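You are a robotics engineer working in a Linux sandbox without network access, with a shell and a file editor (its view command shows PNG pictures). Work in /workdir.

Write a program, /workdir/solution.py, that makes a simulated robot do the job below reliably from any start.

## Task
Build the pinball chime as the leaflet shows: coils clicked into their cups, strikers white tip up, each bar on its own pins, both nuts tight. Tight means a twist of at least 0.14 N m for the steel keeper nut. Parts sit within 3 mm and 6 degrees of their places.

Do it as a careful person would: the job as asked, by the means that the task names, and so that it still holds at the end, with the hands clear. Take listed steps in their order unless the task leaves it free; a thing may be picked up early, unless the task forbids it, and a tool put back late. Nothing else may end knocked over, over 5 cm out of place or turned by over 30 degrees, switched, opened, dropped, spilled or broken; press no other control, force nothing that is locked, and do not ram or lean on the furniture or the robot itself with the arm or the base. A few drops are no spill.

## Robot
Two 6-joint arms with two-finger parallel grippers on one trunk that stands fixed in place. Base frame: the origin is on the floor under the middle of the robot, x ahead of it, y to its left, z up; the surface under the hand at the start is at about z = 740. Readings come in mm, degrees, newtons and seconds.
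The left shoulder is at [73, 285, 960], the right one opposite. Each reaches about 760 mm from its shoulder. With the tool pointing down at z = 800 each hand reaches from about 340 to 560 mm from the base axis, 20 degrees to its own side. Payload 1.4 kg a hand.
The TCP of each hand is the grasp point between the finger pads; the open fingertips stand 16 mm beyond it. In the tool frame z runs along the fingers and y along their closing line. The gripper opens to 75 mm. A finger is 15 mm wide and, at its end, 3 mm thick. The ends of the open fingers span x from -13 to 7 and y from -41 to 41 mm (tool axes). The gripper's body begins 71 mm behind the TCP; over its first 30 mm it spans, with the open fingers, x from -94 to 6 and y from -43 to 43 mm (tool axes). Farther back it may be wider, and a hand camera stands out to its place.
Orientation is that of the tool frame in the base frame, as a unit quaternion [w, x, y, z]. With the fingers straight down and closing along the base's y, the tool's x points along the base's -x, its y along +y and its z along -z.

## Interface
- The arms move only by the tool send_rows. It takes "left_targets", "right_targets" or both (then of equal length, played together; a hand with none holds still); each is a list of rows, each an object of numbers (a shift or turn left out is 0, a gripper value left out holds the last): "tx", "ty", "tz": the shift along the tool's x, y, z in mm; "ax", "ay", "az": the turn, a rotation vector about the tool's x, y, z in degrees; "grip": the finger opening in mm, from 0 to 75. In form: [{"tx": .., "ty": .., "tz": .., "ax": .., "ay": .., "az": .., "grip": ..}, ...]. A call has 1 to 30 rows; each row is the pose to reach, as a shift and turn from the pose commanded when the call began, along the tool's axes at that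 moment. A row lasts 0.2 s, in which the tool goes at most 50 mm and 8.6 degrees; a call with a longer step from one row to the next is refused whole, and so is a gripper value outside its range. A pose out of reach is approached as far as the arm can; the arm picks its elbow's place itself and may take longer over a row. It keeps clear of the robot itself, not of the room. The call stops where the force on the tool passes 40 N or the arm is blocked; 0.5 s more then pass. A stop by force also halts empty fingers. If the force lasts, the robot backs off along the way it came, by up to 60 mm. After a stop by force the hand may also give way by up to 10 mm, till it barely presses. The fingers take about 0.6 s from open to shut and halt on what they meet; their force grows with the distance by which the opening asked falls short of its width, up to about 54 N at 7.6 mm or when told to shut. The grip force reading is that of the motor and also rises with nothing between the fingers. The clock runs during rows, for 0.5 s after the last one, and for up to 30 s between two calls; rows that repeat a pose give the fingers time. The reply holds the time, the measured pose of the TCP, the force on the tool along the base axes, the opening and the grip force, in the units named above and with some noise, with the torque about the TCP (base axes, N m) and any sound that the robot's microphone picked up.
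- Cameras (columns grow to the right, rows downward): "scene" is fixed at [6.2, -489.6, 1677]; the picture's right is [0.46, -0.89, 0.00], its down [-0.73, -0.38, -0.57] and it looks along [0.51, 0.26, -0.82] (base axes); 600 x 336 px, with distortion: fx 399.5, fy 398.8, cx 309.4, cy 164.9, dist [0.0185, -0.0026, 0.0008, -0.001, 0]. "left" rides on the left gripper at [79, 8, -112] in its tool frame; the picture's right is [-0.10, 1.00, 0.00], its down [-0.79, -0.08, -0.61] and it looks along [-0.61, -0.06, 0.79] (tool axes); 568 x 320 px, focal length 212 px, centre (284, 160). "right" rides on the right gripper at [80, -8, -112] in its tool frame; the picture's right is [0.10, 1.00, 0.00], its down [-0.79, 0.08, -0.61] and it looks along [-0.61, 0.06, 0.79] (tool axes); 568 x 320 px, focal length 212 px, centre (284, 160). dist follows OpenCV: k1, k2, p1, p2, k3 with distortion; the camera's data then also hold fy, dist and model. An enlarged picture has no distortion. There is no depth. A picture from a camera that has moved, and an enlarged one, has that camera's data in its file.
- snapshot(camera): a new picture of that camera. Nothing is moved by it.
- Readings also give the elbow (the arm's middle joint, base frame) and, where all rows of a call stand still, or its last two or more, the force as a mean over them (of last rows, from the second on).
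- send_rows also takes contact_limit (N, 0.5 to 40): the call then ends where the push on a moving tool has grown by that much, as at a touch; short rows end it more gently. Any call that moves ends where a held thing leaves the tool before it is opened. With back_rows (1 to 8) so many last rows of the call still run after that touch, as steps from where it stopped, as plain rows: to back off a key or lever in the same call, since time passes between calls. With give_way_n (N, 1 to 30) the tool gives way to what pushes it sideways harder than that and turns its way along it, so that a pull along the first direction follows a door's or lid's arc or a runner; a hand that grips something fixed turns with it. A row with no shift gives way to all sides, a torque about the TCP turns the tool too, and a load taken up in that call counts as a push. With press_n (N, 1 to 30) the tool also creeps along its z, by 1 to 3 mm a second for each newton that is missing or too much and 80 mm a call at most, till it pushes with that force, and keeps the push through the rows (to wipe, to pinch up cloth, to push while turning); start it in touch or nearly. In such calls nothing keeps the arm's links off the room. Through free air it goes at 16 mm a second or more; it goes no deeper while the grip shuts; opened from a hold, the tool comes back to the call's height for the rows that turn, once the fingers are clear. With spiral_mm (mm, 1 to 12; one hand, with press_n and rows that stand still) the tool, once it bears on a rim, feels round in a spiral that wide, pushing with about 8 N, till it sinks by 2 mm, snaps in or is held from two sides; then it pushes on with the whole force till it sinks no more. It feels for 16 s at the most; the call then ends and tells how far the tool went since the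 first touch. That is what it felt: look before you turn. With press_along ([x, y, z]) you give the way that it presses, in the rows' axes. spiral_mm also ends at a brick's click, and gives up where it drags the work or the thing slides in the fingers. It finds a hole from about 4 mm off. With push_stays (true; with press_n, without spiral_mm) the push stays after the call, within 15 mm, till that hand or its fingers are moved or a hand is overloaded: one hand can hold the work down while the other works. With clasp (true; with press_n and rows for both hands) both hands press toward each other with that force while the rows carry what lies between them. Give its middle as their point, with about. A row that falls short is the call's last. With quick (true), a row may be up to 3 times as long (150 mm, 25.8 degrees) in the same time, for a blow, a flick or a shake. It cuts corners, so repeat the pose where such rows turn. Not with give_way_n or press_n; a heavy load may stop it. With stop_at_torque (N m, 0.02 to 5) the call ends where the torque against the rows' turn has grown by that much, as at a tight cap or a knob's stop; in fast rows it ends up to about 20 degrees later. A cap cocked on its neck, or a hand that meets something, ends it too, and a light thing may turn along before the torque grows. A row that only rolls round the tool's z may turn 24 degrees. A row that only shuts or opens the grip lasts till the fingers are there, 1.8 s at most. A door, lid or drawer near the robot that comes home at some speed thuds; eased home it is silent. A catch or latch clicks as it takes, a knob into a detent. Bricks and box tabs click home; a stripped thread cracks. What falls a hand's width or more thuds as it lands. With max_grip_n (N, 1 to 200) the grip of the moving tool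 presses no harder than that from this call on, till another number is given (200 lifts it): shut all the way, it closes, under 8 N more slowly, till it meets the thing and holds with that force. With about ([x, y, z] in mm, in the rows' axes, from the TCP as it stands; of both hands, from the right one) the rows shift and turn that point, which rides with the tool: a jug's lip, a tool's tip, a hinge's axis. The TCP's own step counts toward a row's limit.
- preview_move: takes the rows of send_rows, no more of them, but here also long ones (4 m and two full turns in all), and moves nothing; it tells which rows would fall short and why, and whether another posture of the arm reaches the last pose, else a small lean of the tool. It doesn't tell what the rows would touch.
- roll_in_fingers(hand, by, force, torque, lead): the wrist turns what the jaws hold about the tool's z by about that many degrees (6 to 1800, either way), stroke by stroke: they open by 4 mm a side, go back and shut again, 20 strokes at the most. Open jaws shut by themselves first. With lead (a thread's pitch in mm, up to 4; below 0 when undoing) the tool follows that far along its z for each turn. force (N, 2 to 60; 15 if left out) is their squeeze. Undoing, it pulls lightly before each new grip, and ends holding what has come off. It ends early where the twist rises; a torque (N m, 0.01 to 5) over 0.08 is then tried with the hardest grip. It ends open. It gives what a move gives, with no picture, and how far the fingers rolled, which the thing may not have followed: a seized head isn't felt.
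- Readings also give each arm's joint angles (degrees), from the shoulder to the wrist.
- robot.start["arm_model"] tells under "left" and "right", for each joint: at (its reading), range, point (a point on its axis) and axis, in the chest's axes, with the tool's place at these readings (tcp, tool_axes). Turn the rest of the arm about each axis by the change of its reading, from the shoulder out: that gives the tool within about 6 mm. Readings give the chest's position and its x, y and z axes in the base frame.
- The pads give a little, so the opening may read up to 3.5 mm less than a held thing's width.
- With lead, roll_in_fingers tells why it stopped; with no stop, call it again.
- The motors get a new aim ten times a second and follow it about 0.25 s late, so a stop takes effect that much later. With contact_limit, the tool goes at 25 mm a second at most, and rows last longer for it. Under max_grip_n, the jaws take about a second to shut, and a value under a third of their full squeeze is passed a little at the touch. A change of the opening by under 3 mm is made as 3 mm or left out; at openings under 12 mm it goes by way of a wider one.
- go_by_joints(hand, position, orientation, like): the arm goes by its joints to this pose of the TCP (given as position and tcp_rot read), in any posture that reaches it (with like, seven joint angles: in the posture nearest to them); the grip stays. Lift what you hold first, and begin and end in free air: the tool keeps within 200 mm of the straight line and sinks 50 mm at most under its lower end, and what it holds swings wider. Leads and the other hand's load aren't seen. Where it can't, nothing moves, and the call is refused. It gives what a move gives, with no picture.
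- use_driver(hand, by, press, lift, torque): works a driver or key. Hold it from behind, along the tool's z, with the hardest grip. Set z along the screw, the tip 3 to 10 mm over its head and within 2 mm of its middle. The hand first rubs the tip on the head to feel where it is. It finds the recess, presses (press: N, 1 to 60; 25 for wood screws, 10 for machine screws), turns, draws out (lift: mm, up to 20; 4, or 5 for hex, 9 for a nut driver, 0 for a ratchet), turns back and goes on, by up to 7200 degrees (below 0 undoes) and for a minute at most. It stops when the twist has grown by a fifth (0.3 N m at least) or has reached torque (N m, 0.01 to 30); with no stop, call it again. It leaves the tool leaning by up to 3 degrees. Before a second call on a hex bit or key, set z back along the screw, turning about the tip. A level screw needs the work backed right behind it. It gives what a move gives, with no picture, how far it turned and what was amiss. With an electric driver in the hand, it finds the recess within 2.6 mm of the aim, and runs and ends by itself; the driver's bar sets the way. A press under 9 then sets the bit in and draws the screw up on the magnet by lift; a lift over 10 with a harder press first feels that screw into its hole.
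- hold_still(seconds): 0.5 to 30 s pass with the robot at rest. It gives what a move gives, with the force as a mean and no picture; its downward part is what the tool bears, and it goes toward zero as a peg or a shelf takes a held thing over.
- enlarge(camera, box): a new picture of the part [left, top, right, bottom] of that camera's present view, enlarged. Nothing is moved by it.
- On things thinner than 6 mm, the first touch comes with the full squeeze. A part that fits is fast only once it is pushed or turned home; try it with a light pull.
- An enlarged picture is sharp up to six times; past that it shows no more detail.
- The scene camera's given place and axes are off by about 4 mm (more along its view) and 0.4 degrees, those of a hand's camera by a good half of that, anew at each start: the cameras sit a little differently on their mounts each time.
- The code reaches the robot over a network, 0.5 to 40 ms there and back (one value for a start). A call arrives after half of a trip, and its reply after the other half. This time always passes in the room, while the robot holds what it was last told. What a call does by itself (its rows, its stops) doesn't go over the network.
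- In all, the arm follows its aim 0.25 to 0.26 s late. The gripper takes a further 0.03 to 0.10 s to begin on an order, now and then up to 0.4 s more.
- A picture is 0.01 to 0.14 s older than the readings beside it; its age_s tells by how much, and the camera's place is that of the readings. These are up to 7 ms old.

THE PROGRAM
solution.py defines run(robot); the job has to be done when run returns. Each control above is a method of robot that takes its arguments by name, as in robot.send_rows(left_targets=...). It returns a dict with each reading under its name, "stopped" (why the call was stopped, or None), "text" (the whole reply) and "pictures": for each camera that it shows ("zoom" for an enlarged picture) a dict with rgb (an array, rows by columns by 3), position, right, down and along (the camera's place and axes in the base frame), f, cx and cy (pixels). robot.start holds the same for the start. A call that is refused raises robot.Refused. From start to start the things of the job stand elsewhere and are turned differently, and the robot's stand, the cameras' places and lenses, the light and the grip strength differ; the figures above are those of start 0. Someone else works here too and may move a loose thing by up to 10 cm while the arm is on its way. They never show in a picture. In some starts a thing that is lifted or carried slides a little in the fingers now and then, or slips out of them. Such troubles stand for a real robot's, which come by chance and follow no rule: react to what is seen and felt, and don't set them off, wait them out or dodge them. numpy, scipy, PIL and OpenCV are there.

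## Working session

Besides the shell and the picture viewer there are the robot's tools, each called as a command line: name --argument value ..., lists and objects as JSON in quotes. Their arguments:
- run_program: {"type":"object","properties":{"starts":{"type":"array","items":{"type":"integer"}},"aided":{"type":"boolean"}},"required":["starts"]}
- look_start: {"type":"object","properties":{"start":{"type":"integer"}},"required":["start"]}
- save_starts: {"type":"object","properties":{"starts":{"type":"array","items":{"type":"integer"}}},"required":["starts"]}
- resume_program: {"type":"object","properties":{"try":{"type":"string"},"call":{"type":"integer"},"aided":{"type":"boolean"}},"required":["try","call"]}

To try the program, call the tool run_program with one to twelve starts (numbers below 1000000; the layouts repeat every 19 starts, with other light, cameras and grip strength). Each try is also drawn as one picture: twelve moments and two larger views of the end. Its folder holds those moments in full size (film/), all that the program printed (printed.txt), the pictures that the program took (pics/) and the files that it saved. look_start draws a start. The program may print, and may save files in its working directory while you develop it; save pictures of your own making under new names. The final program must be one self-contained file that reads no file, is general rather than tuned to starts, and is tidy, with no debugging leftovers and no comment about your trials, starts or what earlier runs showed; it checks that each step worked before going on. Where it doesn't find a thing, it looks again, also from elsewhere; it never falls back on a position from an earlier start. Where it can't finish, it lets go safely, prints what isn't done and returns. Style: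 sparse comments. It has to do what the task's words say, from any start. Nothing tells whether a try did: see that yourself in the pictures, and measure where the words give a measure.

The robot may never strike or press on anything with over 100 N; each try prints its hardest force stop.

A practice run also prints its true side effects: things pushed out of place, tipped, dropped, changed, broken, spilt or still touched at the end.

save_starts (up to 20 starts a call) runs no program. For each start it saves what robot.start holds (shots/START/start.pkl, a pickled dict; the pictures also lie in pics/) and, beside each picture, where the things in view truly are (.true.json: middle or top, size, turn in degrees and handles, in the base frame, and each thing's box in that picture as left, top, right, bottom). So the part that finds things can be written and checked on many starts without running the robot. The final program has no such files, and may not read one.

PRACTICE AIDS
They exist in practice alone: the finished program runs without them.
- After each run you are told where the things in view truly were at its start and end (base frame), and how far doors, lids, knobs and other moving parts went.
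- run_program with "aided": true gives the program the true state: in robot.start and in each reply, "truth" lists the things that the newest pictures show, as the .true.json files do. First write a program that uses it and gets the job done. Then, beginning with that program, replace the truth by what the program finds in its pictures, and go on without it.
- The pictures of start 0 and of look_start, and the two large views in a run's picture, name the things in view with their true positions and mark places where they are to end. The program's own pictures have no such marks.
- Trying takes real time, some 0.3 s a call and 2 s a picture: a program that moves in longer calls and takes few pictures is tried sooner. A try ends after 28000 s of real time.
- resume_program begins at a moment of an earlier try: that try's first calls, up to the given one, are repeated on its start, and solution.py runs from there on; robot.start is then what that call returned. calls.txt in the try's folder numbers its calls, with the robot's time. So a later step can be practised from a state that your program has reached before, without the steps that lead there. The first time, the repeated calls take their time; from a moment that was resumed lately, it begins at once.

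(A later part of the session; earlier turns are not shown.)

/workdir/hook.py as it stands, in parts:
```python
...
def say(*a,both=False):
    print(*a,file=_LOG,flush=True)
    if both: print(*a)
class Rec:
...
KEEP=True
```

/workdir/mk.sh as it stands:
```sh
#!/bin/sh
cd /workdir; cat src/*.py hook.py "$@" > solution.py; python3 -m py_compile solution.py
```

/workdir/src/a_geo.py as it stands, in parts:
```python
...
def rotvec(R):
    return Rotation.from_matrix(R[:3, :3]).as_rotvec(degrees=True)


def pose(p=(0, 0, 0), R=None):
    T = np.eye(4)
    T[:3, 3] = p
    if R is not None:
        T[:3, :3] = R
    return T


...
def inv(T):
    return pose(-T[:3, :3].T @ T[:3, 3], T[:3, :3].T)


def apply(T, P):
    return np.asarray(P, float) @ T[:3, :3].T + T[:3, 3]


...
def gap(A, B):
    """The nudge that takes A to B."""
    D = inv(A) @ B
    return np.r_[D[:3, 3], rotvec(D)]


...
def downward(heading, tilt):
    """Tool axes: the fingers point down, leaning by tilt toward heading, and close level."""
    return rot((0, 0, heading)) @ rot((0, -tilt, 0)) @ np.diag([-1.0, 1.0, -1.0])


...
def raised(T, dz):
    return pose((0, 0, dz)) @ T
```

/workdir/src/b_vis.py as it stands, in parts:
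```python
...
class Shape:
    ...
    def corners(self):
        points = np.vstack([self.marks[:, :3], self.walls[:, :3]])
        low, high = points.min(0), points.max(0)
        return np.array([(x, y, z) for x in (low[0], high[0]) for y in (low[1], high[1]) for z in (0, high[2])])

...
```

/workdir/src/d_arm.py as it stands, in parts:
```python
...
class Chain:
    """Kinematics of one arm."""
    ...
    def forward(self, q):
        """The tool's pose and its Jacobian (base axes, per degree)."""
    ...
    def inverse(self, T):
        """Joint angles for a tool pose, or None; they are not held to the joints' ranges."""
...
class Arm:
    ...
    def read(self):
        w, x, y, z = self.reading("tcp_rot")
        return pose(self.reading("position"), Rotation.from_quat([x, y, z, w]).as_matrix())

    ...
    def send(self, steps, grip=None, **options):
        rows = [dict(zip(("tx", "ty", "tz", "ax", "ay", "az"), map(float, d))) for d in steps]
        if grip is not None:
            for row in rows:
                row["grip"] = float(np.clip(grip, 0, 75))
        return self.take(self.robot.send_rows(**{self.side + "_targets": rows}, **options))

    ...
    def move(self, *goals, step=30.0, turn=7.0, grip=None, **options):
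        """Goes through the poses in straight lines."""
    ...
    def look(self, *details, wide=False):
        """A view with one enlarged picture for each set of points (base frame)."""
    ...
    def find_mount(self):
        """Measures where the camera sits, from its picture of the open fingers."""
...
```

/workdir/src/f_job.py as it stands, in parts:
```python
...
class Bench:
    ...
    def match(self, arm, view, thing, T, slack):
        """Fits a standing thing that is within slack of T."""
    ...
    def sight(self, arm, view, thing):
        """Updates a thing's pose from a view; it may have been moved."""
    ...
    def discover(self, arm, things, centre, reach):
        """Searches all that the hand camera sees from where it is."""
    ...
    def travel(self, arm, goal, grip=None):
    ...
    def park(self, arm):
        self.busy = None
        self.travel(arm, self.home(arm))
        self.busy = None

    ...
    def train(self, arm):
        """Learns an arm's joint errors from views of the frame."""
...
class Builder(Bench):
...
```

```bash
cd /workdir; cat runs/010_start2/log.txt
```

```text
zero [42.7 53.1 52.1 44.7 93.7  6.8]
  x    -0.5  -0.5  -0.5  -0.5  -0.5  -0.5
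  y    -0.0  -0.0  -0.0  -0.0   0.1   0.1
  z    -0.4  -0.4  -0.4  -0.4  -0.4  -0.4
  ax    0.0   0.0   0.0   0.0   0.0   0.0
  ay    0.0   0.0   0.0   0.0   0.0   0.0
  az    0.0   0.0   0.0   0.0   0.0   0.0
  J1    0.0   0.0   0.0   0.0   0.0   0.0
  J2    0.0   0.0   0.0   0.0   0.0   0.0
  J3    0.0   0.0   0.0   0.0   0.0   0.0
  J4    0.0   0.0   0.0   0.0   0.0   0.0
  J5    0.0   0.0   0.0   0.0   0.0   0.0
  J6    0.0   0.0   0.0   0.0   0.0   0.0
z .2 [42.7 53.1 52.1 44.7 93.7  6.8]
  x     0.0   0.0  -0.6  -0.4  -0.4  -0.3  -0.3  -0.3  -0.3   0.2   0.2   0.2   0.2   0.2   0.6   1.2   1.2   1.2   1.1   1.2   0.7   0.7   1.0   1.0
  y     0.0   0.0  -0.7  -0.1  -0.1   0.0   0.0   0.0   0.1  -0.3  -0.3  -0.3  -0.3  -0.3   0.2   0.3   0.3   0.3   0.2   0.3   0.2   0.2   0.2   0.2
  z     0.0   0.0   1.1   1.2   1.2   1.1   1.1   1.2   1.2   2.2   2.1   2.1   2.2   2.2   2.9   3.9   3.9   3.9   4.0   4.3   4.1   4.1   4.6   4.6
  ax    0.0   0.0  -0.1   0.0   0.0   0.0   0.0   0.0   0.0  -0.0  -0.0  -0.0  -0.0  -0.0  -0.1   0.0   0.0   0.0   0.0   0.0  -0.0  -0.0   0.0   0.0
  ay    0.0   0.0  -0.0   0.0   0.0   0.0   0.0   0.0   0.0   0.1   0.1   0.1   0.1   0.1   0.1   0.3   0.3   0.3   0.3   0.3   0.1   0.1   0.2   0.2
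  az    0.0   0.0   0.1   0.0   0.0   0.0   0.0   0.0   0.0   0.0   0.0   0.0   0.0   0.0  -0.1  -0.1  -0.1  -0.1  -0.1  -0.1   0.0   0.0  -0.0  -0.0
  J1    0.0   0.0  -0.1   0.0   0.0   0.0   0.0   0.0   0.0  -0.1  -0.1  -0.1  -0.1  -0.1   0.0   0.0   0.0   0.0   0.0   0.0   0.0   0.0   0.0   0.0
  J2    0.0   0.0   0.3   0.3   0.3   0.3   0.3   0.3   0.3   0.5   0.4   0.4   0.4   0.4   0.5   0.7   0.7   0.7   0.7   0.7   0.7   0.7   0.9   0.9
  J3    0.0  -0.1  -0.4  -0.4  -0.4  -0.4  -0.4  -0.4  -0.4  -0.4  -0.4  -0.4  -0.4  -0.4  -0.4  -0.5  -0.5  -0.5  -0.5  -0.5  -0.6  -0.6  -0.7  -0.7
  J4    0.0   0.0   0.0   0.0   0.0   0.0   0.0   0.0   0.0   0.0   0.0   0.0   0.0   0.0   0.0   0.0   0.0   0.0   0.0   0.0   0.0   0.0   0.0   0.0
  J5    0.0   0.0   0.0   0.0   0.0   0.0   0.0   0.0   0.0   0.0   0.0   0.0   0.0   0.0   0.0   0.0   0.0   0.0   0.0   0.0   0.0   0.0   0.0   0.0
  J6    0.0   0.0   0.0   0.0   0.0   0.0   0.0   0.0   0.0   0.0   0.0   0.0   0.0   0.0   0.0   0.0   0.0   0.0   0.0   0.0   0.0   0.0   0.0   0.0
y .2 [42.7 54.  51.4 44.7 93.7  6.8]
  x     0.0   0.0   0.0  -0.0   0.0   0.0   0.0  -0.2  -0.4  -0.4  -0.4  -0.5  -0.3   0.0   0.0  -0.0  -0.0  -0.0  -0.1  -0.1   0.0  -1.5  -1.2  -1.2
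  y     0.0   0.0   0.0   0.6   0.6   0.6   0.6   0.8   1.0   1.0   1.0   2.6   2.0   2.7   3.0   2.9   2.9   2.9   3.2   3.2   3.2   3.8   4.0   4.1
  z     0.0   0.0   0.0  -0.1  -0.0  -0.0  -0.0   0.5   0.3   0.3   0.3  -0.3   0.1   0.7   0.6   0.6   0.6   0.6   0.6   0.6   0.6   0.8   1.1   1.2
  ax    0.0  -0.1  -0.1  -0.1  -0.1  -0.1  -0.1  -0.1  -0.1  -0.1  -0.1  -0.1  -0.1  -0.2  -0.2  -0.2  -0.2  -0.2  -0.2  -0.2  -0.2  -0.2  -0.2  -0.2
  ay    0.0  -0.0  -0.0  -0.0  -0.0  -0.0  -0.0  -0.1  -0.1  -0.1  -0.1  -0.3  -0.1  -0.0  -0.1  -0.1  -0.1  -0.1  -0.1  -0.1  -0.1  -0.3  -0.3  -0.3
  az    0.0  -0.1  -0.1  -0.1  -0.1  -0.1  -0.1  -0.1  -0.1  -0.1  -0.1  -0.2  -0.2  -0.3  -0.3  -0.3  -0.3  -0.3  -0.3  -0.3  -0.3  -0.3  -0.3  -0.3
  J1    0.0   0.0   0.0   0.0   0.0   0.0   0.0   0.1   0.1   0.1   0.1   0.2   0.2   0.2   0.3   0.3   0.3   0.3   0.3   0.3   0.3   0.3   0.4   0.4
  J2    0.0   0.0   0.0   0.0   0.0   0.0   0.0   0.1   0.1   0.1   0.1   0.0   0.1   0.2   0.2   0.2   0.2   0.2   0.2   0.2   0.2   0.5   0.5   0.5
  J3    0.0   0.0   0.0   0.0   0.0   0.0   0.0  -0.2  -0.2  -0.2  -0.2  -0.2  -0.2  -0.2  -0.2  -0.2  -0.2  -0.2  -0.2  -0.2  -0.2  -0.8  -0.8  -0.8
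  J4    0.0   0.0   0.0   0.0   0.0   0.0   0.0   0.0   0.0   0.0   0.0   0.0   0.0   0.0   0.0   0.0   0.0   0.0   0.0   0.0   0.0   0.1   0.2   0.2
  J5    0.0   0.0   0.0   0.0   0.0   0.0   0.0   0.0   0.0   0.0   0.0   0.0   0.0   0.0   0.0   0.0   0.0   0.0   0.0   0.0   0.0   0.0   0.0   0.0
  J6    0.0   0.0   0.0   0.0   0.0   0.0   0.0   0.0   0.0   0.0   0.0   0.0   0.0   0.0   0.0   0.0   0.0   0.0   0.0   0.0   0.0   0.1   0.1   0.1
x .2 [43.1 54.5 50.6 44.9 93.7  6.9]
  x     0.0   0.3   0.4   2.7   2.8   4.7   4.7   4.7   4.7   6.3   6.4   6.4   6.4   6.4   6.4   6.4   7.2   7.2   7.3   7.3   8.6   8.5   8.5   8.5
  y     0.0   0.6   0.6   0.1   0.1   0.4   0.4   0.4   0.4   0.3   0.3   0.3   0.3   0.4   0.4   0.4   0.8   0.8   0.8   0.8   0.1   0.5   0.6   0.6
  z     0.0  -0.2  -0.1   1.5   1.6   2.8   2.8   2.8   2.8   3.2   3.2   3.2   3.2   3.2   3.2   3.2   4.0   4.0   4.0   4.0   4.1   3.9   3.9   3.9
  ax    0.0  -0.0  -0.0   0.1   0.1   0.0   0.0   0.0   0.0   0.0  -0.0  -0.0  -0.0  -0.0  -0.0  -0.0  -0.0  -0.0  -0.0  -0.0  -0.0  -0.0  -0.0  -0.0
  ay    0.0   0.1   0.1   0.4   0.4   0.6   0.6   0.6   0.6   0.6   0.7   0.7   0.7   0.7   0.7   0.7   0.7   0.7   0.7   0.7   0.9   0.7   0.7   0.7
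  az    0.0   0.0   0.0   0.0   0.0  -0.1  -0.1  -0.1  -0.1  -0.1  -0.1  -0.1  -0.1  -0.1  -0.1  -0.1  -0.1  -0.1  -0.1  -0.1  -0.0  -0.1  -0.1  -0.1
  J1    0.0   0.0   0.0   0.0   0.0   0.0   0.0   0.0   0.0   0.1   0.1   0.1   0.1   0.1   0.1   0.1   0.1   0.1   0.1   0.1   0.0   0.1   0.1   0.1
  J2    0.0   0.0   0.0   0.0   0.0   0.0   0.0   0.0  -0.1  -0.3  -0.3  -0.3  -0.3  -0.3  -0.3  -0.3  -0.3  -0.3  -0.3  -0.3  -0.7  -0.7  -0.7  -0.7
  J3    0.0   0.0   0.0   0.6   0.5   1.0   1.0   1.0   1.0   1.6   1.6   1.6   1.6   1.7   1.7   1.7   2.0   2.0   2.0   2.0   2.8   2.8   2.8   2.8
  J4    0.0   0.0   0.0  -0.3  -0.2  -0.5  -0.5  -0.5  -0.5  -0.8  -0.8  -0.8  -0.8  -0.8  -0.8  -0.8  -1.1  -1.1  -1.1  -1.1  -1.5  -1.5  -1.5  -1.5
  J5    0.0   0.1   0.1   0.0   0.1   0.1   0.1   0.1   0.1   0.1   0.1   0.1   0.1   0.1   0.1   0.1   0.1   0.1   0.1   0.1   0.0   0.1   0.1   0.1
  J6    0.0   0.0   0.0   0.0   0.0   0.0   0.0   0.0   0.0   0.0   0.0   0.0   0.0   0.0   0.0   0.0   0.1   0.1   0.1   0.1   0.1   0.1   0.1   0.1
ay .1 [43.2 53.8 53.4 43.4 93.8  7. ]
  x     0.0   0.0  -1.5  -1.7  -1.7  -1.7  -1.7  -2.0  -2.0  -2.0  -2.0  -2.1  -3.6  -3.4  -3.4  -3.3  -3.3  -2.3  -3.0  -2.2  -2.2  -2.2  -3.6  -2.2
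  y     0.0   0.0  -0.1   0.0   0.1   0.1   0.1   0.2   0.2   0.2   0.2   0.3   0.3   0.2   0.2   0.2   0.2  -0.1  -0.2  -0.1  -0.1  -0.1   1.2   0.3
  z     0.0   0.0  -2.4  -2.6  -2.6  -2.6  -2.6  -4.2  -4.2  -4.2  -4.2  -4.2  -4.5  -4.2  -4.2  -4.1  -4.1  -4.1  -3.6  -3.0  -3.0  -3.0  -4.2  -3.0
  ax    0.0   0.0  -0.0  -0.0  -0.0  -0.0  -0.0   0.2   0.2   0.2   0.2   0.2   0.1   0.1   0.1   0.1   0.1   0.5   0.4   0.3   0.3   0.3   0.3   0.3
  ay    0.0   0.0   0.1   0.1   0.1   0.1   0.1   0.4   0.4   0.4   0.4   0.4   0.8   0.8   0.8   0.8   0.8   1.0   1.4   1.5   1.5   1.5   1.6   1.8
  az    0.0   0.0   0.0   0.0   0.0   0.0   0.0  -0.0  -0.0  -0.0  -0.0  -0.0  -0.1  -0.1  -0.1  -0.1  -0.1   0.2   0.3   0.2   0.2   0.2   0.1   0.2
  J1    0.0   0.0   0.0   0.0   0.0   0.0   0.0   0.1   0.1   0.1   0.1   0.1   0.0   0.0   0.0   0.0   0.0   0.1   0.0   0.0   0.0   0.0   0.1   0.0
  J2    0.0   0.0   0.1   0.1   0.1   0.1   0.1   0.4   0.3   0.4   0.4   0.4   1.4   1.4   1.4   1.4   1.4   1.4   2.1   2.2   2.2   2.2   2.8   2.8
  J3    0.0   0.0  -0.9  -0.9  -0.9  -0.9  -0.9  -1.8  -1.8  -1.8  -1.8  -1.8  -4.0  -4.0  -4.0  -4.0  -4.0  -4.0  -5.3  -5.3  -5.3  -5.3  -6.8  -6.6
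  J4    0.0   0.0   0.9   0.9   0.9   0.9   0.9   1.8   1.8   1.8   1.8   1.8   3.4   3.4   3.4   3.4   3.4   3.7   4.6   4.6   4.6   4.6   5.7   5.7
  J5    0.0   0.0  -0.1  -0.1  -0.1  -0.1  -0.1   0.1   0.1   0.1   0.1   0.1  -0.1  -0.1  -0.1  -0.1  -0.1   0.3   0.1   0.1   0.1   0.1   0.0   0.0
  J6    0.0   0.0  -0.1   0.0   0.0   0.0   0.0  -0.1  -0.1  -0.1  -0.1  -0.1   0.0  -0.1  -0.1  -0.1  -0.1   0.3   0.2   0.3   0.3   0.3   0.2   0.3
az .1 [43.2 56.6 46.8 49.1 93.8  7.3]
  x     0.0   0.0  -0.0  -0.0  -0.9  -0.8  -0.8  -0.8  -0.6  -0.5  -0.5  -0.5  -0.6  -0.6  -0.6  -0.6  -0.6  -0.3  -0.1  -0.1  -0.7  -0.4  -0.4  -0.4
  y     0.0   0.0  -0.3  -0.3   0.8   0.2   0.2   0.2   0.3   0.3   0.3   0.3   0.4   0.4   0.4   0.4   0.4   0.6   0.7   0.7   0.1   0.6   0.6   0.6
  z     0.0   0.0   0.0   0.0  -1.5  -1.2  -1.2  -1.1  -0.6  -0.5  -0.5  -0.5  -0.9  -1.0  -1.0  -1.0  -1.0  -0.5  -0.1  -0.1  -1.3  -0.9  -0.9  -0.9
  ax    0.0   0.0   0.0   0.0  -0.0  -0.1  -0.1  -0.1  -0.0  -0.0  -0.0  -0.0  -0.1  -0.1  -0.1  -0.1  -0.1  -0.0  -0.0  -0.0  -0.1  -0.1  -0.1  -0.1
  ay    0.0   0.0   0.0   0.0  -0.0   0.1   0.1   0.1  -0.1  -0.1  -0.1  -0.1   0.2   0.2   0.2   0.2   0.2   0.1   0.1   0.1   0.2   0.3   0.3   0.3
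  az    0.0   0.0   0.0   0.0   0.4   0.4   0.4   0.4   0.9   0.9   0.9   0.9   1.3   1.3   1.3   1.3   1.3   1.5   1.5   1.5   2.0   1.9   1.9   1.9
  J1    0.0   0.0   0.0   0.0   0.1   0.0   0.0   0.0   0.0   0.0   0.0   0.0  -0.1  -0.1  -0.1  -0.1  -0.1   0.0   0.0   0.0  -0.2  -0.1  -0.1  -0.1
  J2    0.0   0.0   0.0   0.0   0.1   0.2   0.2   0.2   0.1   0.1   0.1   0.1   0.3   0.3   0.3   0.3   0.3   0.2   0.2   0.2   0.3   0.4   0.4   0.4
  J3    0.0   0.0   0.0   0.0  -0.6  -0.6  -0.6  -0.6  -0.4  -0.4  -0.4  -0.4  -0.8  -0.8  -0.8  -0.8  -0.8  -0.4  -0.5  -0.5  -1.0  -1.0  -1.0  -1.0
  J4    0.0   0.0   0.0   0.0   0.5   0.5   0.4   0.5   0.2   0.2   0.2   0.2   0.6   0.6   0.6   0.6   0.6   0.3   0.3   0.3   0.9   0.9   0.9   0.9
  J5    0.0   0.0   0.0   0.0   0.0  -0.1  -0.1  -0.1   0.0   0.0   0.0   0.0  -0.2  -0.2  -0.2  -0.2  -0.2   0.0   0.0   0.0  -0.2  -0.2  -0.2  -0.2
  J6    0.0   0.0   0.0   0.0   0.3   0.4   0.4   0.4   0.7   0.7   0.7   0.7   1.1   1.1   1.1   1.1   1.1   1.4   1.4   1.4   1.7   1.8   1.8   1.8
z -1 [43.1 57.  45.8 50.  93.6  9.1]
  x     0.0   1.7   1.7   2.1   2.6   3.0   2.1   2.7   3.3   3.0   3.7   2.5   3.2   2.8   2.6   2.9
  y     0.1  -0.1   0.0  -0.1  -0.1  -0.0   0.0  -0.3   0.3  -0.4  -0.3  -0.3  -0.4  -0.8  -0.7  -0.8
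  z    -0.0   1.1   1.0  -0.2  -0.2  -1.5  -2.9  -3.9  -4.2  -4.8  -5.6  -7.7  -7.8  -8.9 -10.0 -10.1
  ax    0.0   0.2   0.2   0.2   0.2   0.2   0.2   0.2   0.2   0.2   0.1   0.1   0.2   0.2   0.2   0.2
  ay    0.0   0.2   0.2   0.2   0.4   0.4   0.3   0.4   0.4   0.4   0.5   0.3   0.4   0.4   0.4   0.4
  az    0.0   0.2   0.2   0.2   0.1   0.1   0.1   0.1   0.1   0.1   0.2   0.1   0.1   0.1   0.1   0.1
  J1    0.0   0.0   0.0   0.0   0.0   0.1   0.1   0.0   0.1   0.0   0.0   0.0   0.0   0.0   0.0   0.0
  J2    0.0  -0.1  -0.1  -0.4  -0.3  -0.7  -0.9  -1.2  -1.2  -1.3  -1.4  -1.7  -1.7  -1.9  -2.1  -2.1
  J3    0.0   0.5   0.5   0.8   0.7   1.2   1.2   1.6   1.6   1.6   1.6   1.7   1.7   1.9   2.0   2.0
  J4    0.0  -0.2  -0.2  -0.2  -0.1  -0.1  -0.1  -0.1  -0.1   0.0   0.3   0.2   0.4   0.4   0.4   0.5
  J5    0.0   0.2   0.2   0.2   0.2   0.2   0.2   0.2   0.2   0.2   0.2   0.2   0.2   0.2   0.2   0.2
  J6    0.0   0.2   0.2   0.2   0.2   0.2   0.2   0.2   0.3   0.2   0.2   0.2   0.2   0.2   0.2   0.2
```

```bash
cd /workdir; python3 - <<'E'
from dev import *
log,model,chest=pickle.load(open('runs/009_start2/log.pkl','rb'))
c=Chain(model['right'],np.array(chest));P=[e for e in log if e['tag']=='press'];tau=[];d=[]
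for e in P:
    T,J=c.forward(e['q']);tau.append(J[:3].T@e['F']*(180/np.pi)/1000+J[3:].T@e['M']);d.append(e['q']-e['aim'])
print(np.mean(tau,0),np.mean(d,0),np.mean(tau,0)/np.mean(d,0)*57.3)
E
cat > e6.py <<'E'
def run(robot):
    global KEEP;KEEP=False
    robot=Rec(robot,1);b=Builder(robot);rng=np.random.default_rng(1)
    for arm in b.arms: b.park(arm);arm.find_mount()
    b.discover(b.arms[1],[b.frame],np.array([500.,0]),420)
    for a,hd,tl in ((b.arms[1],35,32),(b.arms[0],12,4)):
        b.train(a);goal=pose(b.frame.T[:3,3]+(-10,10,118),downward(hd,tl));b.travel(a,goal,40);a.move(goal);aim=a.read;base=aim.copy()
        b.sight(a,a.look(apply(b.frame.T,b.frame.own.corners())),b.frame);F=b.frame.T
        def steer(path):
            nonlocal aim
            a.send([gap(aim,T) for T in path]);aim=path[-1]
        for name,extra,speed,ease in (('plain',0,2,0),('extra',1,2,0),('slow',1,1.2,0),('fast',1,4,0),('eased',1,2,1)):
            E=[]
            for k in range(7):
                G=pose(np.r_[rng.uniform(-1,1,2),0])@base
                q=a.chain.inverse(G);way=np.where(q>=a.chain.inverse(raised(G,12)),1,-1);way[[0,4,5]]=1
                off=-way*np.array([.5,.4,.4,.8,.8,.8])*extra
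                hs=list(np.arange(14,0,-speed))+([.6] if ease else [])+[0]
                path=[a.chain.forward(a.chain.inverse(raised(G,h))+off*np.clip((h-5)/9,0,1))[0] for h in hs]
                steer([path[0]]*3+path)
                f=b.match(a,a.look(apply(F,b.frame.own.corners())),b.frame,F,4);S=F@inv(f.T)@inv(a.mount)
                E.append(np.r_[S[:3,3]-G[:3,3],rotvec(S@inv(G)),a.read[:3,3]-G[:3,3]])
            E=np.array(E);say(a.side,name,'seen sd',E[:,:6].std(0),'read sd',E[:,6:].std(0),'mean',E[:,:3].mean(0),both=True)
E
./mk.sh e6.py
```

```text
[ 0.09 -3.24 -0.97  0.56 -0.09  0.01] [ 0.01 -2.46 -0.66  2.94 -0.21 -0.08] [348.33  75.57  85.18  10.93  23.99  -3.68]
```

run_program --starts '[2]' --aided true

```text
start 2: the program crashed; ended at 22 s after 30 calls; force stops 0; side effects: none; picture: runs/011_start2/film.png
truly, at the start (base frame, mm): chime frame middle [502.0, 109.0, 784.0], turned -78.0 degrees; chime striker middle [542.0, -95.0, 773.0], turned -77.0 degrees; long chime bar middle [476.0, 335.0, 756.0], turned -48.0 degrees; chime striker middle [556.0, -156.0, 773.0], turned -77.0 degrees; medium chime bar middle [388.0, 433.0, 756.0], turned -48.0 degrees; chime striker middle [569.0, -216.0, 773.0], turned -77.0 degrees; short chime bar middle [432.0, 384.0, 756.0], turned -48.0 degrees; red keeper strip middle [332.0, 238.0, 756.0], turned -78.0 degrees; chime coil middle [608.0, -78.0, 781.0], turned -77.0 degrees; chime coil middle [622.0, -141.0, 781.0], turned -77.0 degrees; chime coil middle [636.0, -203.0, 781.0], turned -77.0 degrees; steel keeper nut middle [485.0, -136.0, 768.0], turned -77.0 degrees; steel keeper nut middle [500.0, -204.0, 768.0], turned -77.0 degrees; keeper rest middle [332.0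, 238.0, 747.0], turned 12.0 degrees; chime bar rest middle [432.0, 384.0, 747.0], turned -48.0 degrees; chime parts block middle [556.0, -156.0, 750.0], turned -77.0 degrees
truly, at the end (base frame, mm): chime frame middle [502.0, 109.0, 784.0], turned -78.0 degrees; chime striker middle [542.0, -95.0, 773.0], turned -77.0 degrees; long chime bar middle [476.0, 335.0, 756.0], turned -48.0 degrees; chime striker middle [556.0, -156.0, 773.0], turned -77.0 degrees; medium chime bar middle [388.0, 433.0, 756.0], turned -48.0 degrees; chime striker middle [569.0, -216.0, 773.0], turned -77.0 degrees; short chime bar middle [432.0, 384.0, 756.0], turned -48.0 degrees; red keeper strip middle [332.0, 238.0, 756.0], turned -78.0 degrees; chime coil middle [608.0, -78.0, 781.0], turned -77.0 degrees; chime coil middle [622.0, -141.0, 781.0], turned -77.0 degrees; chime coil middle [636.0, -203.0, 781.0], turned -77.0 degrees; steel keeper nut middle [485.0, -136.0, 768.0], turned -77.0 degrees; steel keeper nut middle [500.0, -204.0, 768.0], turned -77.0 degrees; keeper rest middle [332.0, 238.0, 747.0], turned 12.0 degrees; chime bar rest middle [432.0, 384.0, 747.0], turned -48.0 degrees; chime leaflet middle [790.0, 178.0, 873.0], turned -78.0 degrees
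Traceback (most recent call last):
  File "solution.py", line 1220, in run
    q=a.chain.inverse(G);way=np.where(q>=a.chain.inverse(raised(G,12)),1,-1);way[[0,4,5]]=1
                                      ^^^^^^^^^^^^^^^^^^^^^^^^^^^^^^^^
TypeError: '>=' not supported between instances of 'float' and 'NoneType'
```

```bash
cd /workdir; ls; wc -l src/*.py hook.py dev.py e*.py; cat mk.sh; cat src/a_geo.py src/b_vis.py
```

```text
__pycache__
ba0.py
cal1.py
cal2.py
dev.py
e1.py
e2.py
e3.py
e4.py
e5.py
e6.py
f1.py
f2.py
f3.py
hook.py
id1.py
id2.py
k2.py
kin.py
lay.py
mk.sh
mont.py
mos.py
pics
runs
s1.py
s2.py
shots
solution.py
src
start0
t1.py
tmp
   95 src/a_geo.py
  316 src/b_vis.py
  132 src/c_parts.py
  237 src/d_arm.py
   87 src/e_things.py
  262 src/f_job.py
   75 hook.py
   80 dev.py
   44 e1.py
   25 e2.py
   16 e3.py
   33 e4.py
   19 e5.py
   23 e6.py
 1444 total
#!/bin/sh
cd /workdir; cat src/*.py hook.py "$@" > solution.py; python3 -m py_compile solution.py
"""Builds the pinball chime: coils, strikers, bars, keeper strip, nuts.

Every pick and every placement is servoed with a hand camera: edge models of the parts are
fitted to its pictures, so the held part and its seat are measured in the same view.
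"""
import cv2
import numpy as np
from scipy.spatial import ConvexHull
from scipy.spatial.transform import Rotation

UP = np.array([0.0, 0.0, 1.0])


# ---------------------------------------------------------------- poses

def rot(v):
    return cv2.Rodrigues(np.radians(np.asarray(v, float)))[0]


def rotvec(R):
    return Rotation.from_matrix(R[:3, :3]).as_rotvec(degrees=True)


def pose(p=(0, 0, 0), R=None):
    T = np.eye(4)
    T[:3, 3] = p
    if R is not None:
        T[:3, :3] = R
    return T


def flat(x, y, z, yaw=0.0):
    return pose((x, y, z), rot((0, 0, yaw)))


def inv(T):
    return pose(-T[:3, :3].T @ T[:3, 3], T[:3, :3].T)


def apply(T, P):
    return np.asarray(P, float) @ T[:3, :3].T + T[:3, 3]


def nudge(T, d):
    """T shifted and turned along its own axes."""
    return T @ pose(d[:3], rot(d[3:]))


def gap(A, B):
    """The nudge that takes A to B."""
    D = inv(A) @ B
    return np.r_[D[:3, 3], rotvec(D)]


def unit(v):
    v = np.asarray(v, float)
    return v / np.maximum(np.linalg.norm(v, axis=-1, keepdims=True), 1e-9)


def norm(v):
    return float(np.linalg.norm(v))


def wrap(a, period=360.0):
    return (a + period / 2) % period - period / 2


def yaw_of(T):
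    return float(np.degrees(np.arctan2(T[1, 0], T[0, 0])))


def lean_of(T):
    return float(np.degrees(np.arccos(np.clip(T[2, 2], -1, 1))))


def bearing(v):
    return float(np.degrees(np.arctan2(v[1], v[0])))


def downward(heading, tilt):
    """Tool axes: the fingers point down, leaning by tilt toward heading, and close level."""
    return rot((0, 0, heading)) @ rot((0, -tilt, 0)) @ np.diag([-1.0, 1.0, -1.0])


def heading_of(T):
    return bearing(T[:3, 1]) - 90


def tilt_of(T):
    return float(np.degrees(np.arctan2(-T[2, 0], -T[2, 2])))


def raised(T, dz):
    return pose((0, 0, dz)) @ T


# ---------------------------------------------------------------- edge models

# How a surface differs from what lies beside it: brightness, red over green, yellow over blue.
LIGHT, DARK, RED, YELLOW, ANY = (1, 0, 0), (-1, 0, 0), (0, 1, 0), (0, 0, 1), (0, 0, 0)
CHANNELS = np.array([[1 / 3, 1 / 3, 1 / 3], [1, -1, 0], [0.5, 0.5, -1]], np.float32)
FAR, BOTH, NEAR = 1, 0, -1


class Shape:
    """Edge samples and occluding solids of an upright thing, in its own axes."""

    def __init__(self):
        self.marks = np.zeros((0, 14))
        self.walls = np.zeros((0, 9))
        self.rods = np.zeros((0, 5))
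        self.boxes = np.zeros((0, 6))

    def mark(self, points, tangent, outward, tone, side=BOTH, weight=1.0):
        n = len(points)
        rows = [np.broadcast_to(np.asarray(v, float), (n, 3)) for v in (points, tangent, outward, tone)]
        self.marks = np.vstack([self.marks, np.c_[np.hstack(rows), np.full(n, side), np.full(n, weight)]])

    def circle(self, x, y, z, r, tone, side=BOTH, hole=False, weight=1.0, n=None):
        n = n or int(np.clip(round(r) * 4, 16, 40))
        a = (np.arange(n) + 0.5) * 2 * np.pi / n
        out = np.c_[np.cos(a), np.sin(a), 0 * a]
        self.mark(out * r + (x, y, z), np.cross(UP, out), -out if hole else out, tone, side, weight)

    def line(self, a, b, outward, tone, side=BOTH, step=5.0, weight=1.0):
        a, b = np.array(a, float), np.array(b, float)
        n = max(2, round(norm(b - a) / step))
        self.mark(a + ((np.arange(n) + 0.5) / n)[:, None] * (b - a), unit(b - a), outward, tone, side, weight)

    def outline(self, x, y, z, w, l, corner, tone, side=BOTH, step=5.0, weight=1.0):
        c = np.array([x, y, z], float)
        for s in (-1, 1):
            ends = min(step, (w - 2 * corner) / 5), min(step, (l - 2 * corner) / 5)
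            self.line(c + (corner - w / 2, s * l / 2, 0), c + (w / 2 - corner, s * l / 2, 0),
                      (0, s, 0), tone, side, ends[0], weight)
            self.line(c + (s * w / 2, corner - l / 2, 0), c + (s * w / 2, l / 2 - corner, 0),
                      (s, 0, 0), tone, side, ends[1], weight)

    def wall(self, x, y, z0, z1, r, tone, n=5, weight=1.0):
        zs = z0 + (np.arange(n) + 0.5) / n * (z1 - z0)
        self.walls = np.vstack([self.walls] + [(x, y, z, r, s, *tone, weight) for z in zs for s in (-1, 1)])

    def rod(self, x, y, z0, z1, r):
        self.rods = np.vstack([self.rods, (x, y, z0, z1, r)])

    def box(self, x, y, z0, z1, w, l):
        self.boxes = np.vstack([self.boxes, (x - w / 2, y - l / 2, z0, x + w / 2, y + l / 2, z1)])

    def add(self, other, at, weight=1.0):
        """Includes another shape, shifted by at."""
        x, y, z = at
        marks, walls = other.marks.copy(), other.walls.copy()
        marks[:, :3] += at
        walls[:, :3] += at
        marks[:, -1] *= weight
        walls[:, -1] *= weight
        if weight:
            self.marks, self.walls = np.vstack([self.marks, marks]), np.vstack([self.walls, walls])
        self.rods = np.vstack([self.rods, other.rods + (x, y, z, z, 0)])
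        self.boxes = np.vstack([self.boxes, other.boxes + (x, y, z, x, y, z)])
        return self

    def cloud(self):
        """Points on the solids' tops and sides."""
        points = []
        for x, y, z0, z1, r in self.rods:
            a = np.linspace(0, 2 * np.pi, int(r) + 4, endpoint=False)
            points += [np.c_[x + k * np.cos(a), y + k * np.sin(a), 0 * a + z]
                       for k, z in [(r, z) for z in np.arange(z1, z0, -6.0)] + [(r / 2, z1)]]
        for x0, y0, _, x1, y1, z in self.boxes:
            grid = np.meshgrid(*(np.linspace(a, b, int((b - a) / 8) + 2) for a, b in ((x0, x1), (y0, y1))), z)
            points.append(np.reshape(grid, (3, -1)).T)
        return np.vstack(points)

    def corners(self):
        points = np.vstack([self.marks[:, :3], self.walls[:, :3]])
        low, high = points.min(0), points.max(0)
        return np.array([(x, y, z) for x in (low[0], high[0]) for y in (low[1], high[1]) for z in (0, high[2])])

    def edges(self, eye):
        """Points, tangents, outward ways, tones, weights, and which of them face the eye."""
        m, w = self.marks, self.walls
        facing = np.sum(unit(m[:, :3] - eye) * m[:, 6:9], 1)
        shown = (m[:, 12] == BOTH) | (facing * m[:, 12] > 0.03)
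        to_eye = eye[:2] - w[:, :2]
        a = np.arctan2(to_eye[:, 1], to_eye[:, 0])
        a = a + w[:, 4] * np.arccos(np.minimum(w[:, 3] / np.maximum(np.hypot(*to_eye.T), 1e-6), 1))
        out = np.c_[np.cos(a), np.sin(a), 0 * a]
        return (np.vstack([m[:, :3], w[:, :3] + out * w[:, 3:4]]),
                np.vstack([m[:, 3:6], np.tile(UP, (len(w), 1))]), np.vstack([m[:, 6:9], out]),
                np.vstack([m[:, 9:12], w[:, 5:8]]), np.r_[m[:, 13], w[:, 8]],
                np.r_[shown, np.hypot(*to_eye.T) > 2 * w[:, 3]])

    def hides(self, P, eye, grow=-0.2):
        """Which points a solid hides from the eye."""
        D = eye - P
        D = np.where(np.abs(D) < 1e-6, 1e-6, D)[:, None]
        P = P[:, None]
        r = self.rods
        o = P[..., :2] - r[:, :2]
        a, b = np.sum(D[..., :2] ** 2, -1), np.sum(o * D[..., :2], -1)
        root = b * b - a * (np.sum(o * o, -1) - (r[:, 4] + grow) ** 2)
        half = np.sqrt(np.maximum(root, 0))
        t0, t1 = (r[:, 2] - grow - P[..., 2]) / D[..., 2], (r[:, 3] + grow - P[..., 2]) / D[..., 2]
        first = np.maximum(np.maximum((-b - half) / a, np.minimum(t0, t1)), 0)
        last = np.minimum(np.minimum((-b + half) / a, np.maximum(t0, t1)), 1)
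        hidden = ((root > 0) & (first < last)).any(1)
        t0, t1 = (self.boxes[:, :3] - grow - P) / D, (self.boxes[:, 3:] + grow - P) / D
        first, last = np.minimum(t0, t1).max(-1), np.maximum(t0, t1).min(-1)
        return hidden | (np.maximum(first, 0) < np.minimum(last, 1)).any(1)


# ---------------------------------------------------------------- pictures

class Picture:
    def __init__(self, data):
        self.rgb = np.asarray(data["rgb"])
        self.f, self.c = float(data["f"]), np.array([data["cx"], data["cy"]], float) - 0.5
        self.size = np.array(self.rgb.shape[1::-1])
        self.tones = cv2.GaussianBlur(self.rgb.astype(np.float32) @ CHANNELS.T, (0, 0), 0.8)
        U, _, V = np.linalg.svd(np.array([data["right"], data["down"], data["along"]], float).T)
        self.pose = pose(data["position"], U @ V)

    def project(self, X):
        return self.f * X[..., :2] / np.maximum(X[..., 2:], 1e-3) + self.c

    def holds(self, X, margin):
        uv = self.project(X)
        return (X[..., 2] > 10) & (uv >= margin).all(-1) & (uv <= self.size - 1 - margin).all(-1)

    def sample(self, uv):
        uv = uv.astype(np.float32)
        return cv2.remap(self.tones, uv[..., 0], uv[..., 1], cv2.INTER_LINEAR, borderMode=cv2.BORDER_REPLICATE)


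class View:
    """Pictures from one camera place, and what is known to stand in the way."""

    def __init__(self, pictures, veil=()):
        self.pictures = sorted(pictures, key=lambda p: p.f)
        self.veil = list(veil)
        self.solids = []

    def veiled(self, X):
        u = X[:, :2] / np.maximum(X[:, 2:], 1e-3)
        hidden = np.zeros(len(X), bool)
        for hull in self.veil:
            e = np.roll(hull, -1, 0) - hull
            d = u[:, None] - hull
            hidden |= (e[:, 0] * d[..., 1] - e[:, 1] * d[..., 0] >= 0).all(1)
        return hidden

    def blocked(self, X):
        hidden = self.veiled(X)
        for shape, T in self.solids:
            back = inv(T)
            hidden |= shape.hides(apply(back, X), back[:3, 3], 1.0)
        return hidden

    def source(self, X, margin=4):
        """For each point the sharpest picture that shows it, or -1."""
        which = np.full(X.shape[:-1], -1)
        for k, picture in enumerate(self.pictures):
            which[picture.holds(X, margin)] = k
        return which

    def tones(self, X):
        which = self.source(X, 0)
        out = np.zeros(X.shape, np.float32)
        for k, picture in enumerate(self.pictures):
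            if (which == k).any():
                out[which == k] = picture.sample(picture.project(X))[which == k]
        return out, which

    def visible(self, shape, T):
        """The edge samples of a shape at T (camera axes) that can be seen."""
        eye = inv(T)[:3, 3]
        P, tangent, out, tone, weight, shown = shape.edges(eye)
        X = apply(T, P)
        u = X[:, :2] / np.maximum(X[:, 2:], 1e-3)
        along, across = ((v @ T[:3, :3].T) for v in (tangent, out))
        along, across = (v[:, :2] - u * v[:, 2:] for v in (along, across))
        normal = unit(along[:, ::-1] * (1, -1))
        normal *= np.where(np.sum(normal * across, 1) < 0, -1, 1)[:, None]
        shown = shown & (self.source(X) >= 0) & (np.hypot(*along.T) > 0.15)
        k = np.flatnonzero(shown)
        k = k[~(shape.hides(P[k] + 0.4 * out[k], eye) | self.blocked(X[k]))]
        return k, P[k], X[k], normal[k], tone[k], weight[k]

    def find_edges(self, X, normal, tone, reach):
        """Offsets (mm) and strengths of the likeliest steps across each expected edge."""
        offset, strength = np.zeros((len(X), 4)), np.zeros((len(X), 4))
        which, grain = self.source(X), np.ones(len(X))
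        for k, picture in enumerate(self.pictures):
            i = np.flatnonzero(which == k)
            if not len(i):
                continue
            grain[i] = X[i, 2] / picture.f
            half = int(np.clip(reach / np.median(grain[i]), 3, 50)) + 2
            s = np.arange(-half, half + 1)
            uv = picture.project(X[i])[:, None] + s[:, None] * normal[i, None]
            side = 1.5 * normal[i, None, ::-1] * (1, -1)
            line = (picture.sample(uv) + picture.sample(uv + side) + picture.sample(uv - side)) / 3
            step = (line[:, :-2] - line[:, 2:]) / (line[:, 1:-1, :1] + 25)
            r = np.where(tone[i].any(1)[:, None], np.sum(step * tone[i, None], -1),
                         np.sqrt(np.sum(step ** 2 * (1, 0.5, 0.3), -1)))
            a, b, c = r[:, :-2], r[:, 1:-1], r[:, 2:]
            peak = np.where((b > a) & (b >= c) & (b > 0), b, 0)
            peak = peak * (peak > 0.3 * cv2.dilate(peak, np.ones((1, 9), np.uint8)))
            place = s[2:-2] + 0.5 * (a - c) / np.minimum(a - 2 * b + c, -1e-6)
            best = np.argsort(-peak * np.exp(-(s[2:-2] / half) ** 2), 1)[:, :4]
            peak = np.take_along_axis(peak, best, 1)
            offset[i] = np.where(peak > 0, np.take_along_axis(place, best, 1), 0) * grain[i, None]
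            strength[i] = peak ** 3 / (peak ** 3 + 0.055 ** 3)
        return offset, strength, grain


class Fit:
    """A shape's pose in camera axes, refined on the edges of a view.

    sigma is the trust in the start pose along the shape's axes (mm, degrees), about pivot.
    """

    def __init__(self, view, shape, T, sigma, reach, pivot=(0, 0, 0)):
        self.T, self.score, self.count, self.info = T, 0.0, 0, np.zeros((6, 6))
        shift = pose(pivot)
        start, prior = T @ shift, np.diag(1 / np.asarray(sigma, float) ** 2)
        T, width = start, reach / 2
        for _ in range(14):
            _, P, X, normal, tone, weight = view.visible(shape, T @ inv(shift))
            if len(P) < 6:
                return
            offset, strength, grain = view.find_edges(X, normal, tone, 2.5 * width)
            sharp = 0.1 + 0.7 * grain
            way = np.c_[normal, -np.sum(normal * X[:, :2], 1) / X[:, 2]] @ T[:3, :3]
            J = np.c_[way, np.radians(np.cross(P - pivot, way))]
            away, d = gap(start, T), np.zeros(6)
            spread = np.maximum(width, sharp)[:, None]
            for _ in range(4):
                like = strength * np.exp(-0.5 * ((offset - (J @ d)[:, None]) / spread) ** 2)
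                total = like.sum(1)
                aim = (like * offset).sum(1) / np.maximum(total, 1e-9)
                w = weight * total / (total + 0.25) / np.maximum(0.4 * width, sharp) ** 2 / 4
                info = J.T @ (J * w[:, None])
                d = np.linalg.solve(info + prior, J.T @ (w * aim) - prior @ away)
            T = nudge(T, d)
            if width < 0.2 and np.abs(J @ d).mean() < 0.02:
                break
            width *= 0.6
        self.points, self.near = P, (strength * np.exp(
            -0.5 * ((offset - (J @ d)[:, None]) / (1.3 * sharp[:, None])) ** 2)).max(1)
        self.T, self.info, self.count = T @ inv(shift), info, len(P)
        self.score = float(self.near @ weight / weight.sum())
        self.spread = np.sqrt(np.diag(np.linalg.inv(info + prior)))


def seek(view, camera, shape, centre, reach, yaws, cell=2.0, count=4):
    """Likely poses of an upright shape within reach of centre, by edge matching on level planes."""
    eye = camera[:3, 3] - centre
    marks = shape.marks[shape.marks[:, 13] > 0]
    pad = int(np.hypot(marks[:, 0], marks[:, 1]).max() / cell) + 2
    n = int(reach / cell)
    grid = np.arange(-n - pad, n + pad + 1) * cell
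    gx, gy = np.meshgrid(grid + centre[0], grid + centre[1])
    slopes, maps = {}, {}

    def response(z, tone, sector):
        if z not in slopes:
            X = apply(inv(camera), np.dstack([gx, gy, np.full(gx.shape, centre[2] + z)]))
            tones, which = view.tones(X)
            seen = np.where(view.veiled(X.reshape(-1, 3)).reshape(gx.shape), 0, which + 1).astype(np.uint8)
            box = np.ones((3, 3), np.uint8)
            whole = (seen > 0) & (cv2.dilate(seen, box) == cv2.erode(seen, box))
            scale = whole[..., None] / (cv2.blur(tones[..., 0], (3, 3))[..., None] + 25) / 4
            slopes[z] = [(cv2.Sobel(tones, -1, *d) * scale).astype(np.float32) for d in ((1, 0), (0, 1))], seen > 0
        if (z, tone, sector) not in maps:
            (sx, sy), seen = slopes[z]
            c, s = np.float32(np.cos(sector * np.pi / 8)), np.float32(np.sin(sector * np.pi / 8))
            across, along = -(c * sx + s * sy), c * sy - s * sx
            if any(tone):
                r = across @ np.float32(tone) - 1.2 * np.abs(along @ np.float32(tone))
            else:
                w = np.float32((1, 0.5, 0.3))
                r = np.sqrt(across ** 2 @ w) - 1.2 * np.sqrt(along ** 2 @ w)
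            r = cv2.dilate(np.clip(r * 120, 0, 12).astype(np.uint8), np.ones((3, 3), np.uint8))
            maps[z, tone, sector] = np.where(seen, r, 4).astype(np.uint16)
        return maps[z, tone, sector]

    best, turn = np.zeros((2 * n + 1,) * 2), np.zeros((2 * n + 1,) * 2)
    for yaw in yaws:
        R = rot((0, 0, yaw))
        local = R.T @ eye
        facing = np.sum(unit(marks[:, :3] - local) * marks[:, 6:9], 1)
        m = marks[((marks[:, 12] == BOTH) | (facing * marks[:, 12] > 0))
                  & ~shape.hides(marks[:, :3] + 0.4 * marks[:, 6:9], local)]
        share = np.cumsum(m[:, 13])
        m = m[np.searchsorted(share, np.linspace(0, share[-1], 140, endpoint=False))]
        total = np.zeros(best.shape, np.uint16)
        for p, out, tone in zip(m[:, :3] @ R.T, m[:, 6:9] @ R.T, m[:, 9:12]):
            i, j = np.round(p[:2] / cell).astype(int) + pad
            r = response(round(p[2] / cell) * cell, tuple(tone), round(bearing(out) / 22.5) % 16)
            total += r[j:j + 2 * n + 1, i:i + 2 * n + 1]
        total = cv2.blur(total.astype(np.float32), (3, 3))
        turn, best = np.where(total > best, yaw, turn), np.maximum(total, best)
    found = []
    for _ in range(count):
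        j, i = np.unravel_index(best.argmax(), best.shape)
        found.append(flat(centre[0] + (i - n) * cell, centre[1] + (j - n) * cell, centre[2], turn[j, i]))
        cv2.circle(best, (int(i), int(j)), int(3 + 4 / cell), 0, -1)
    return found
```

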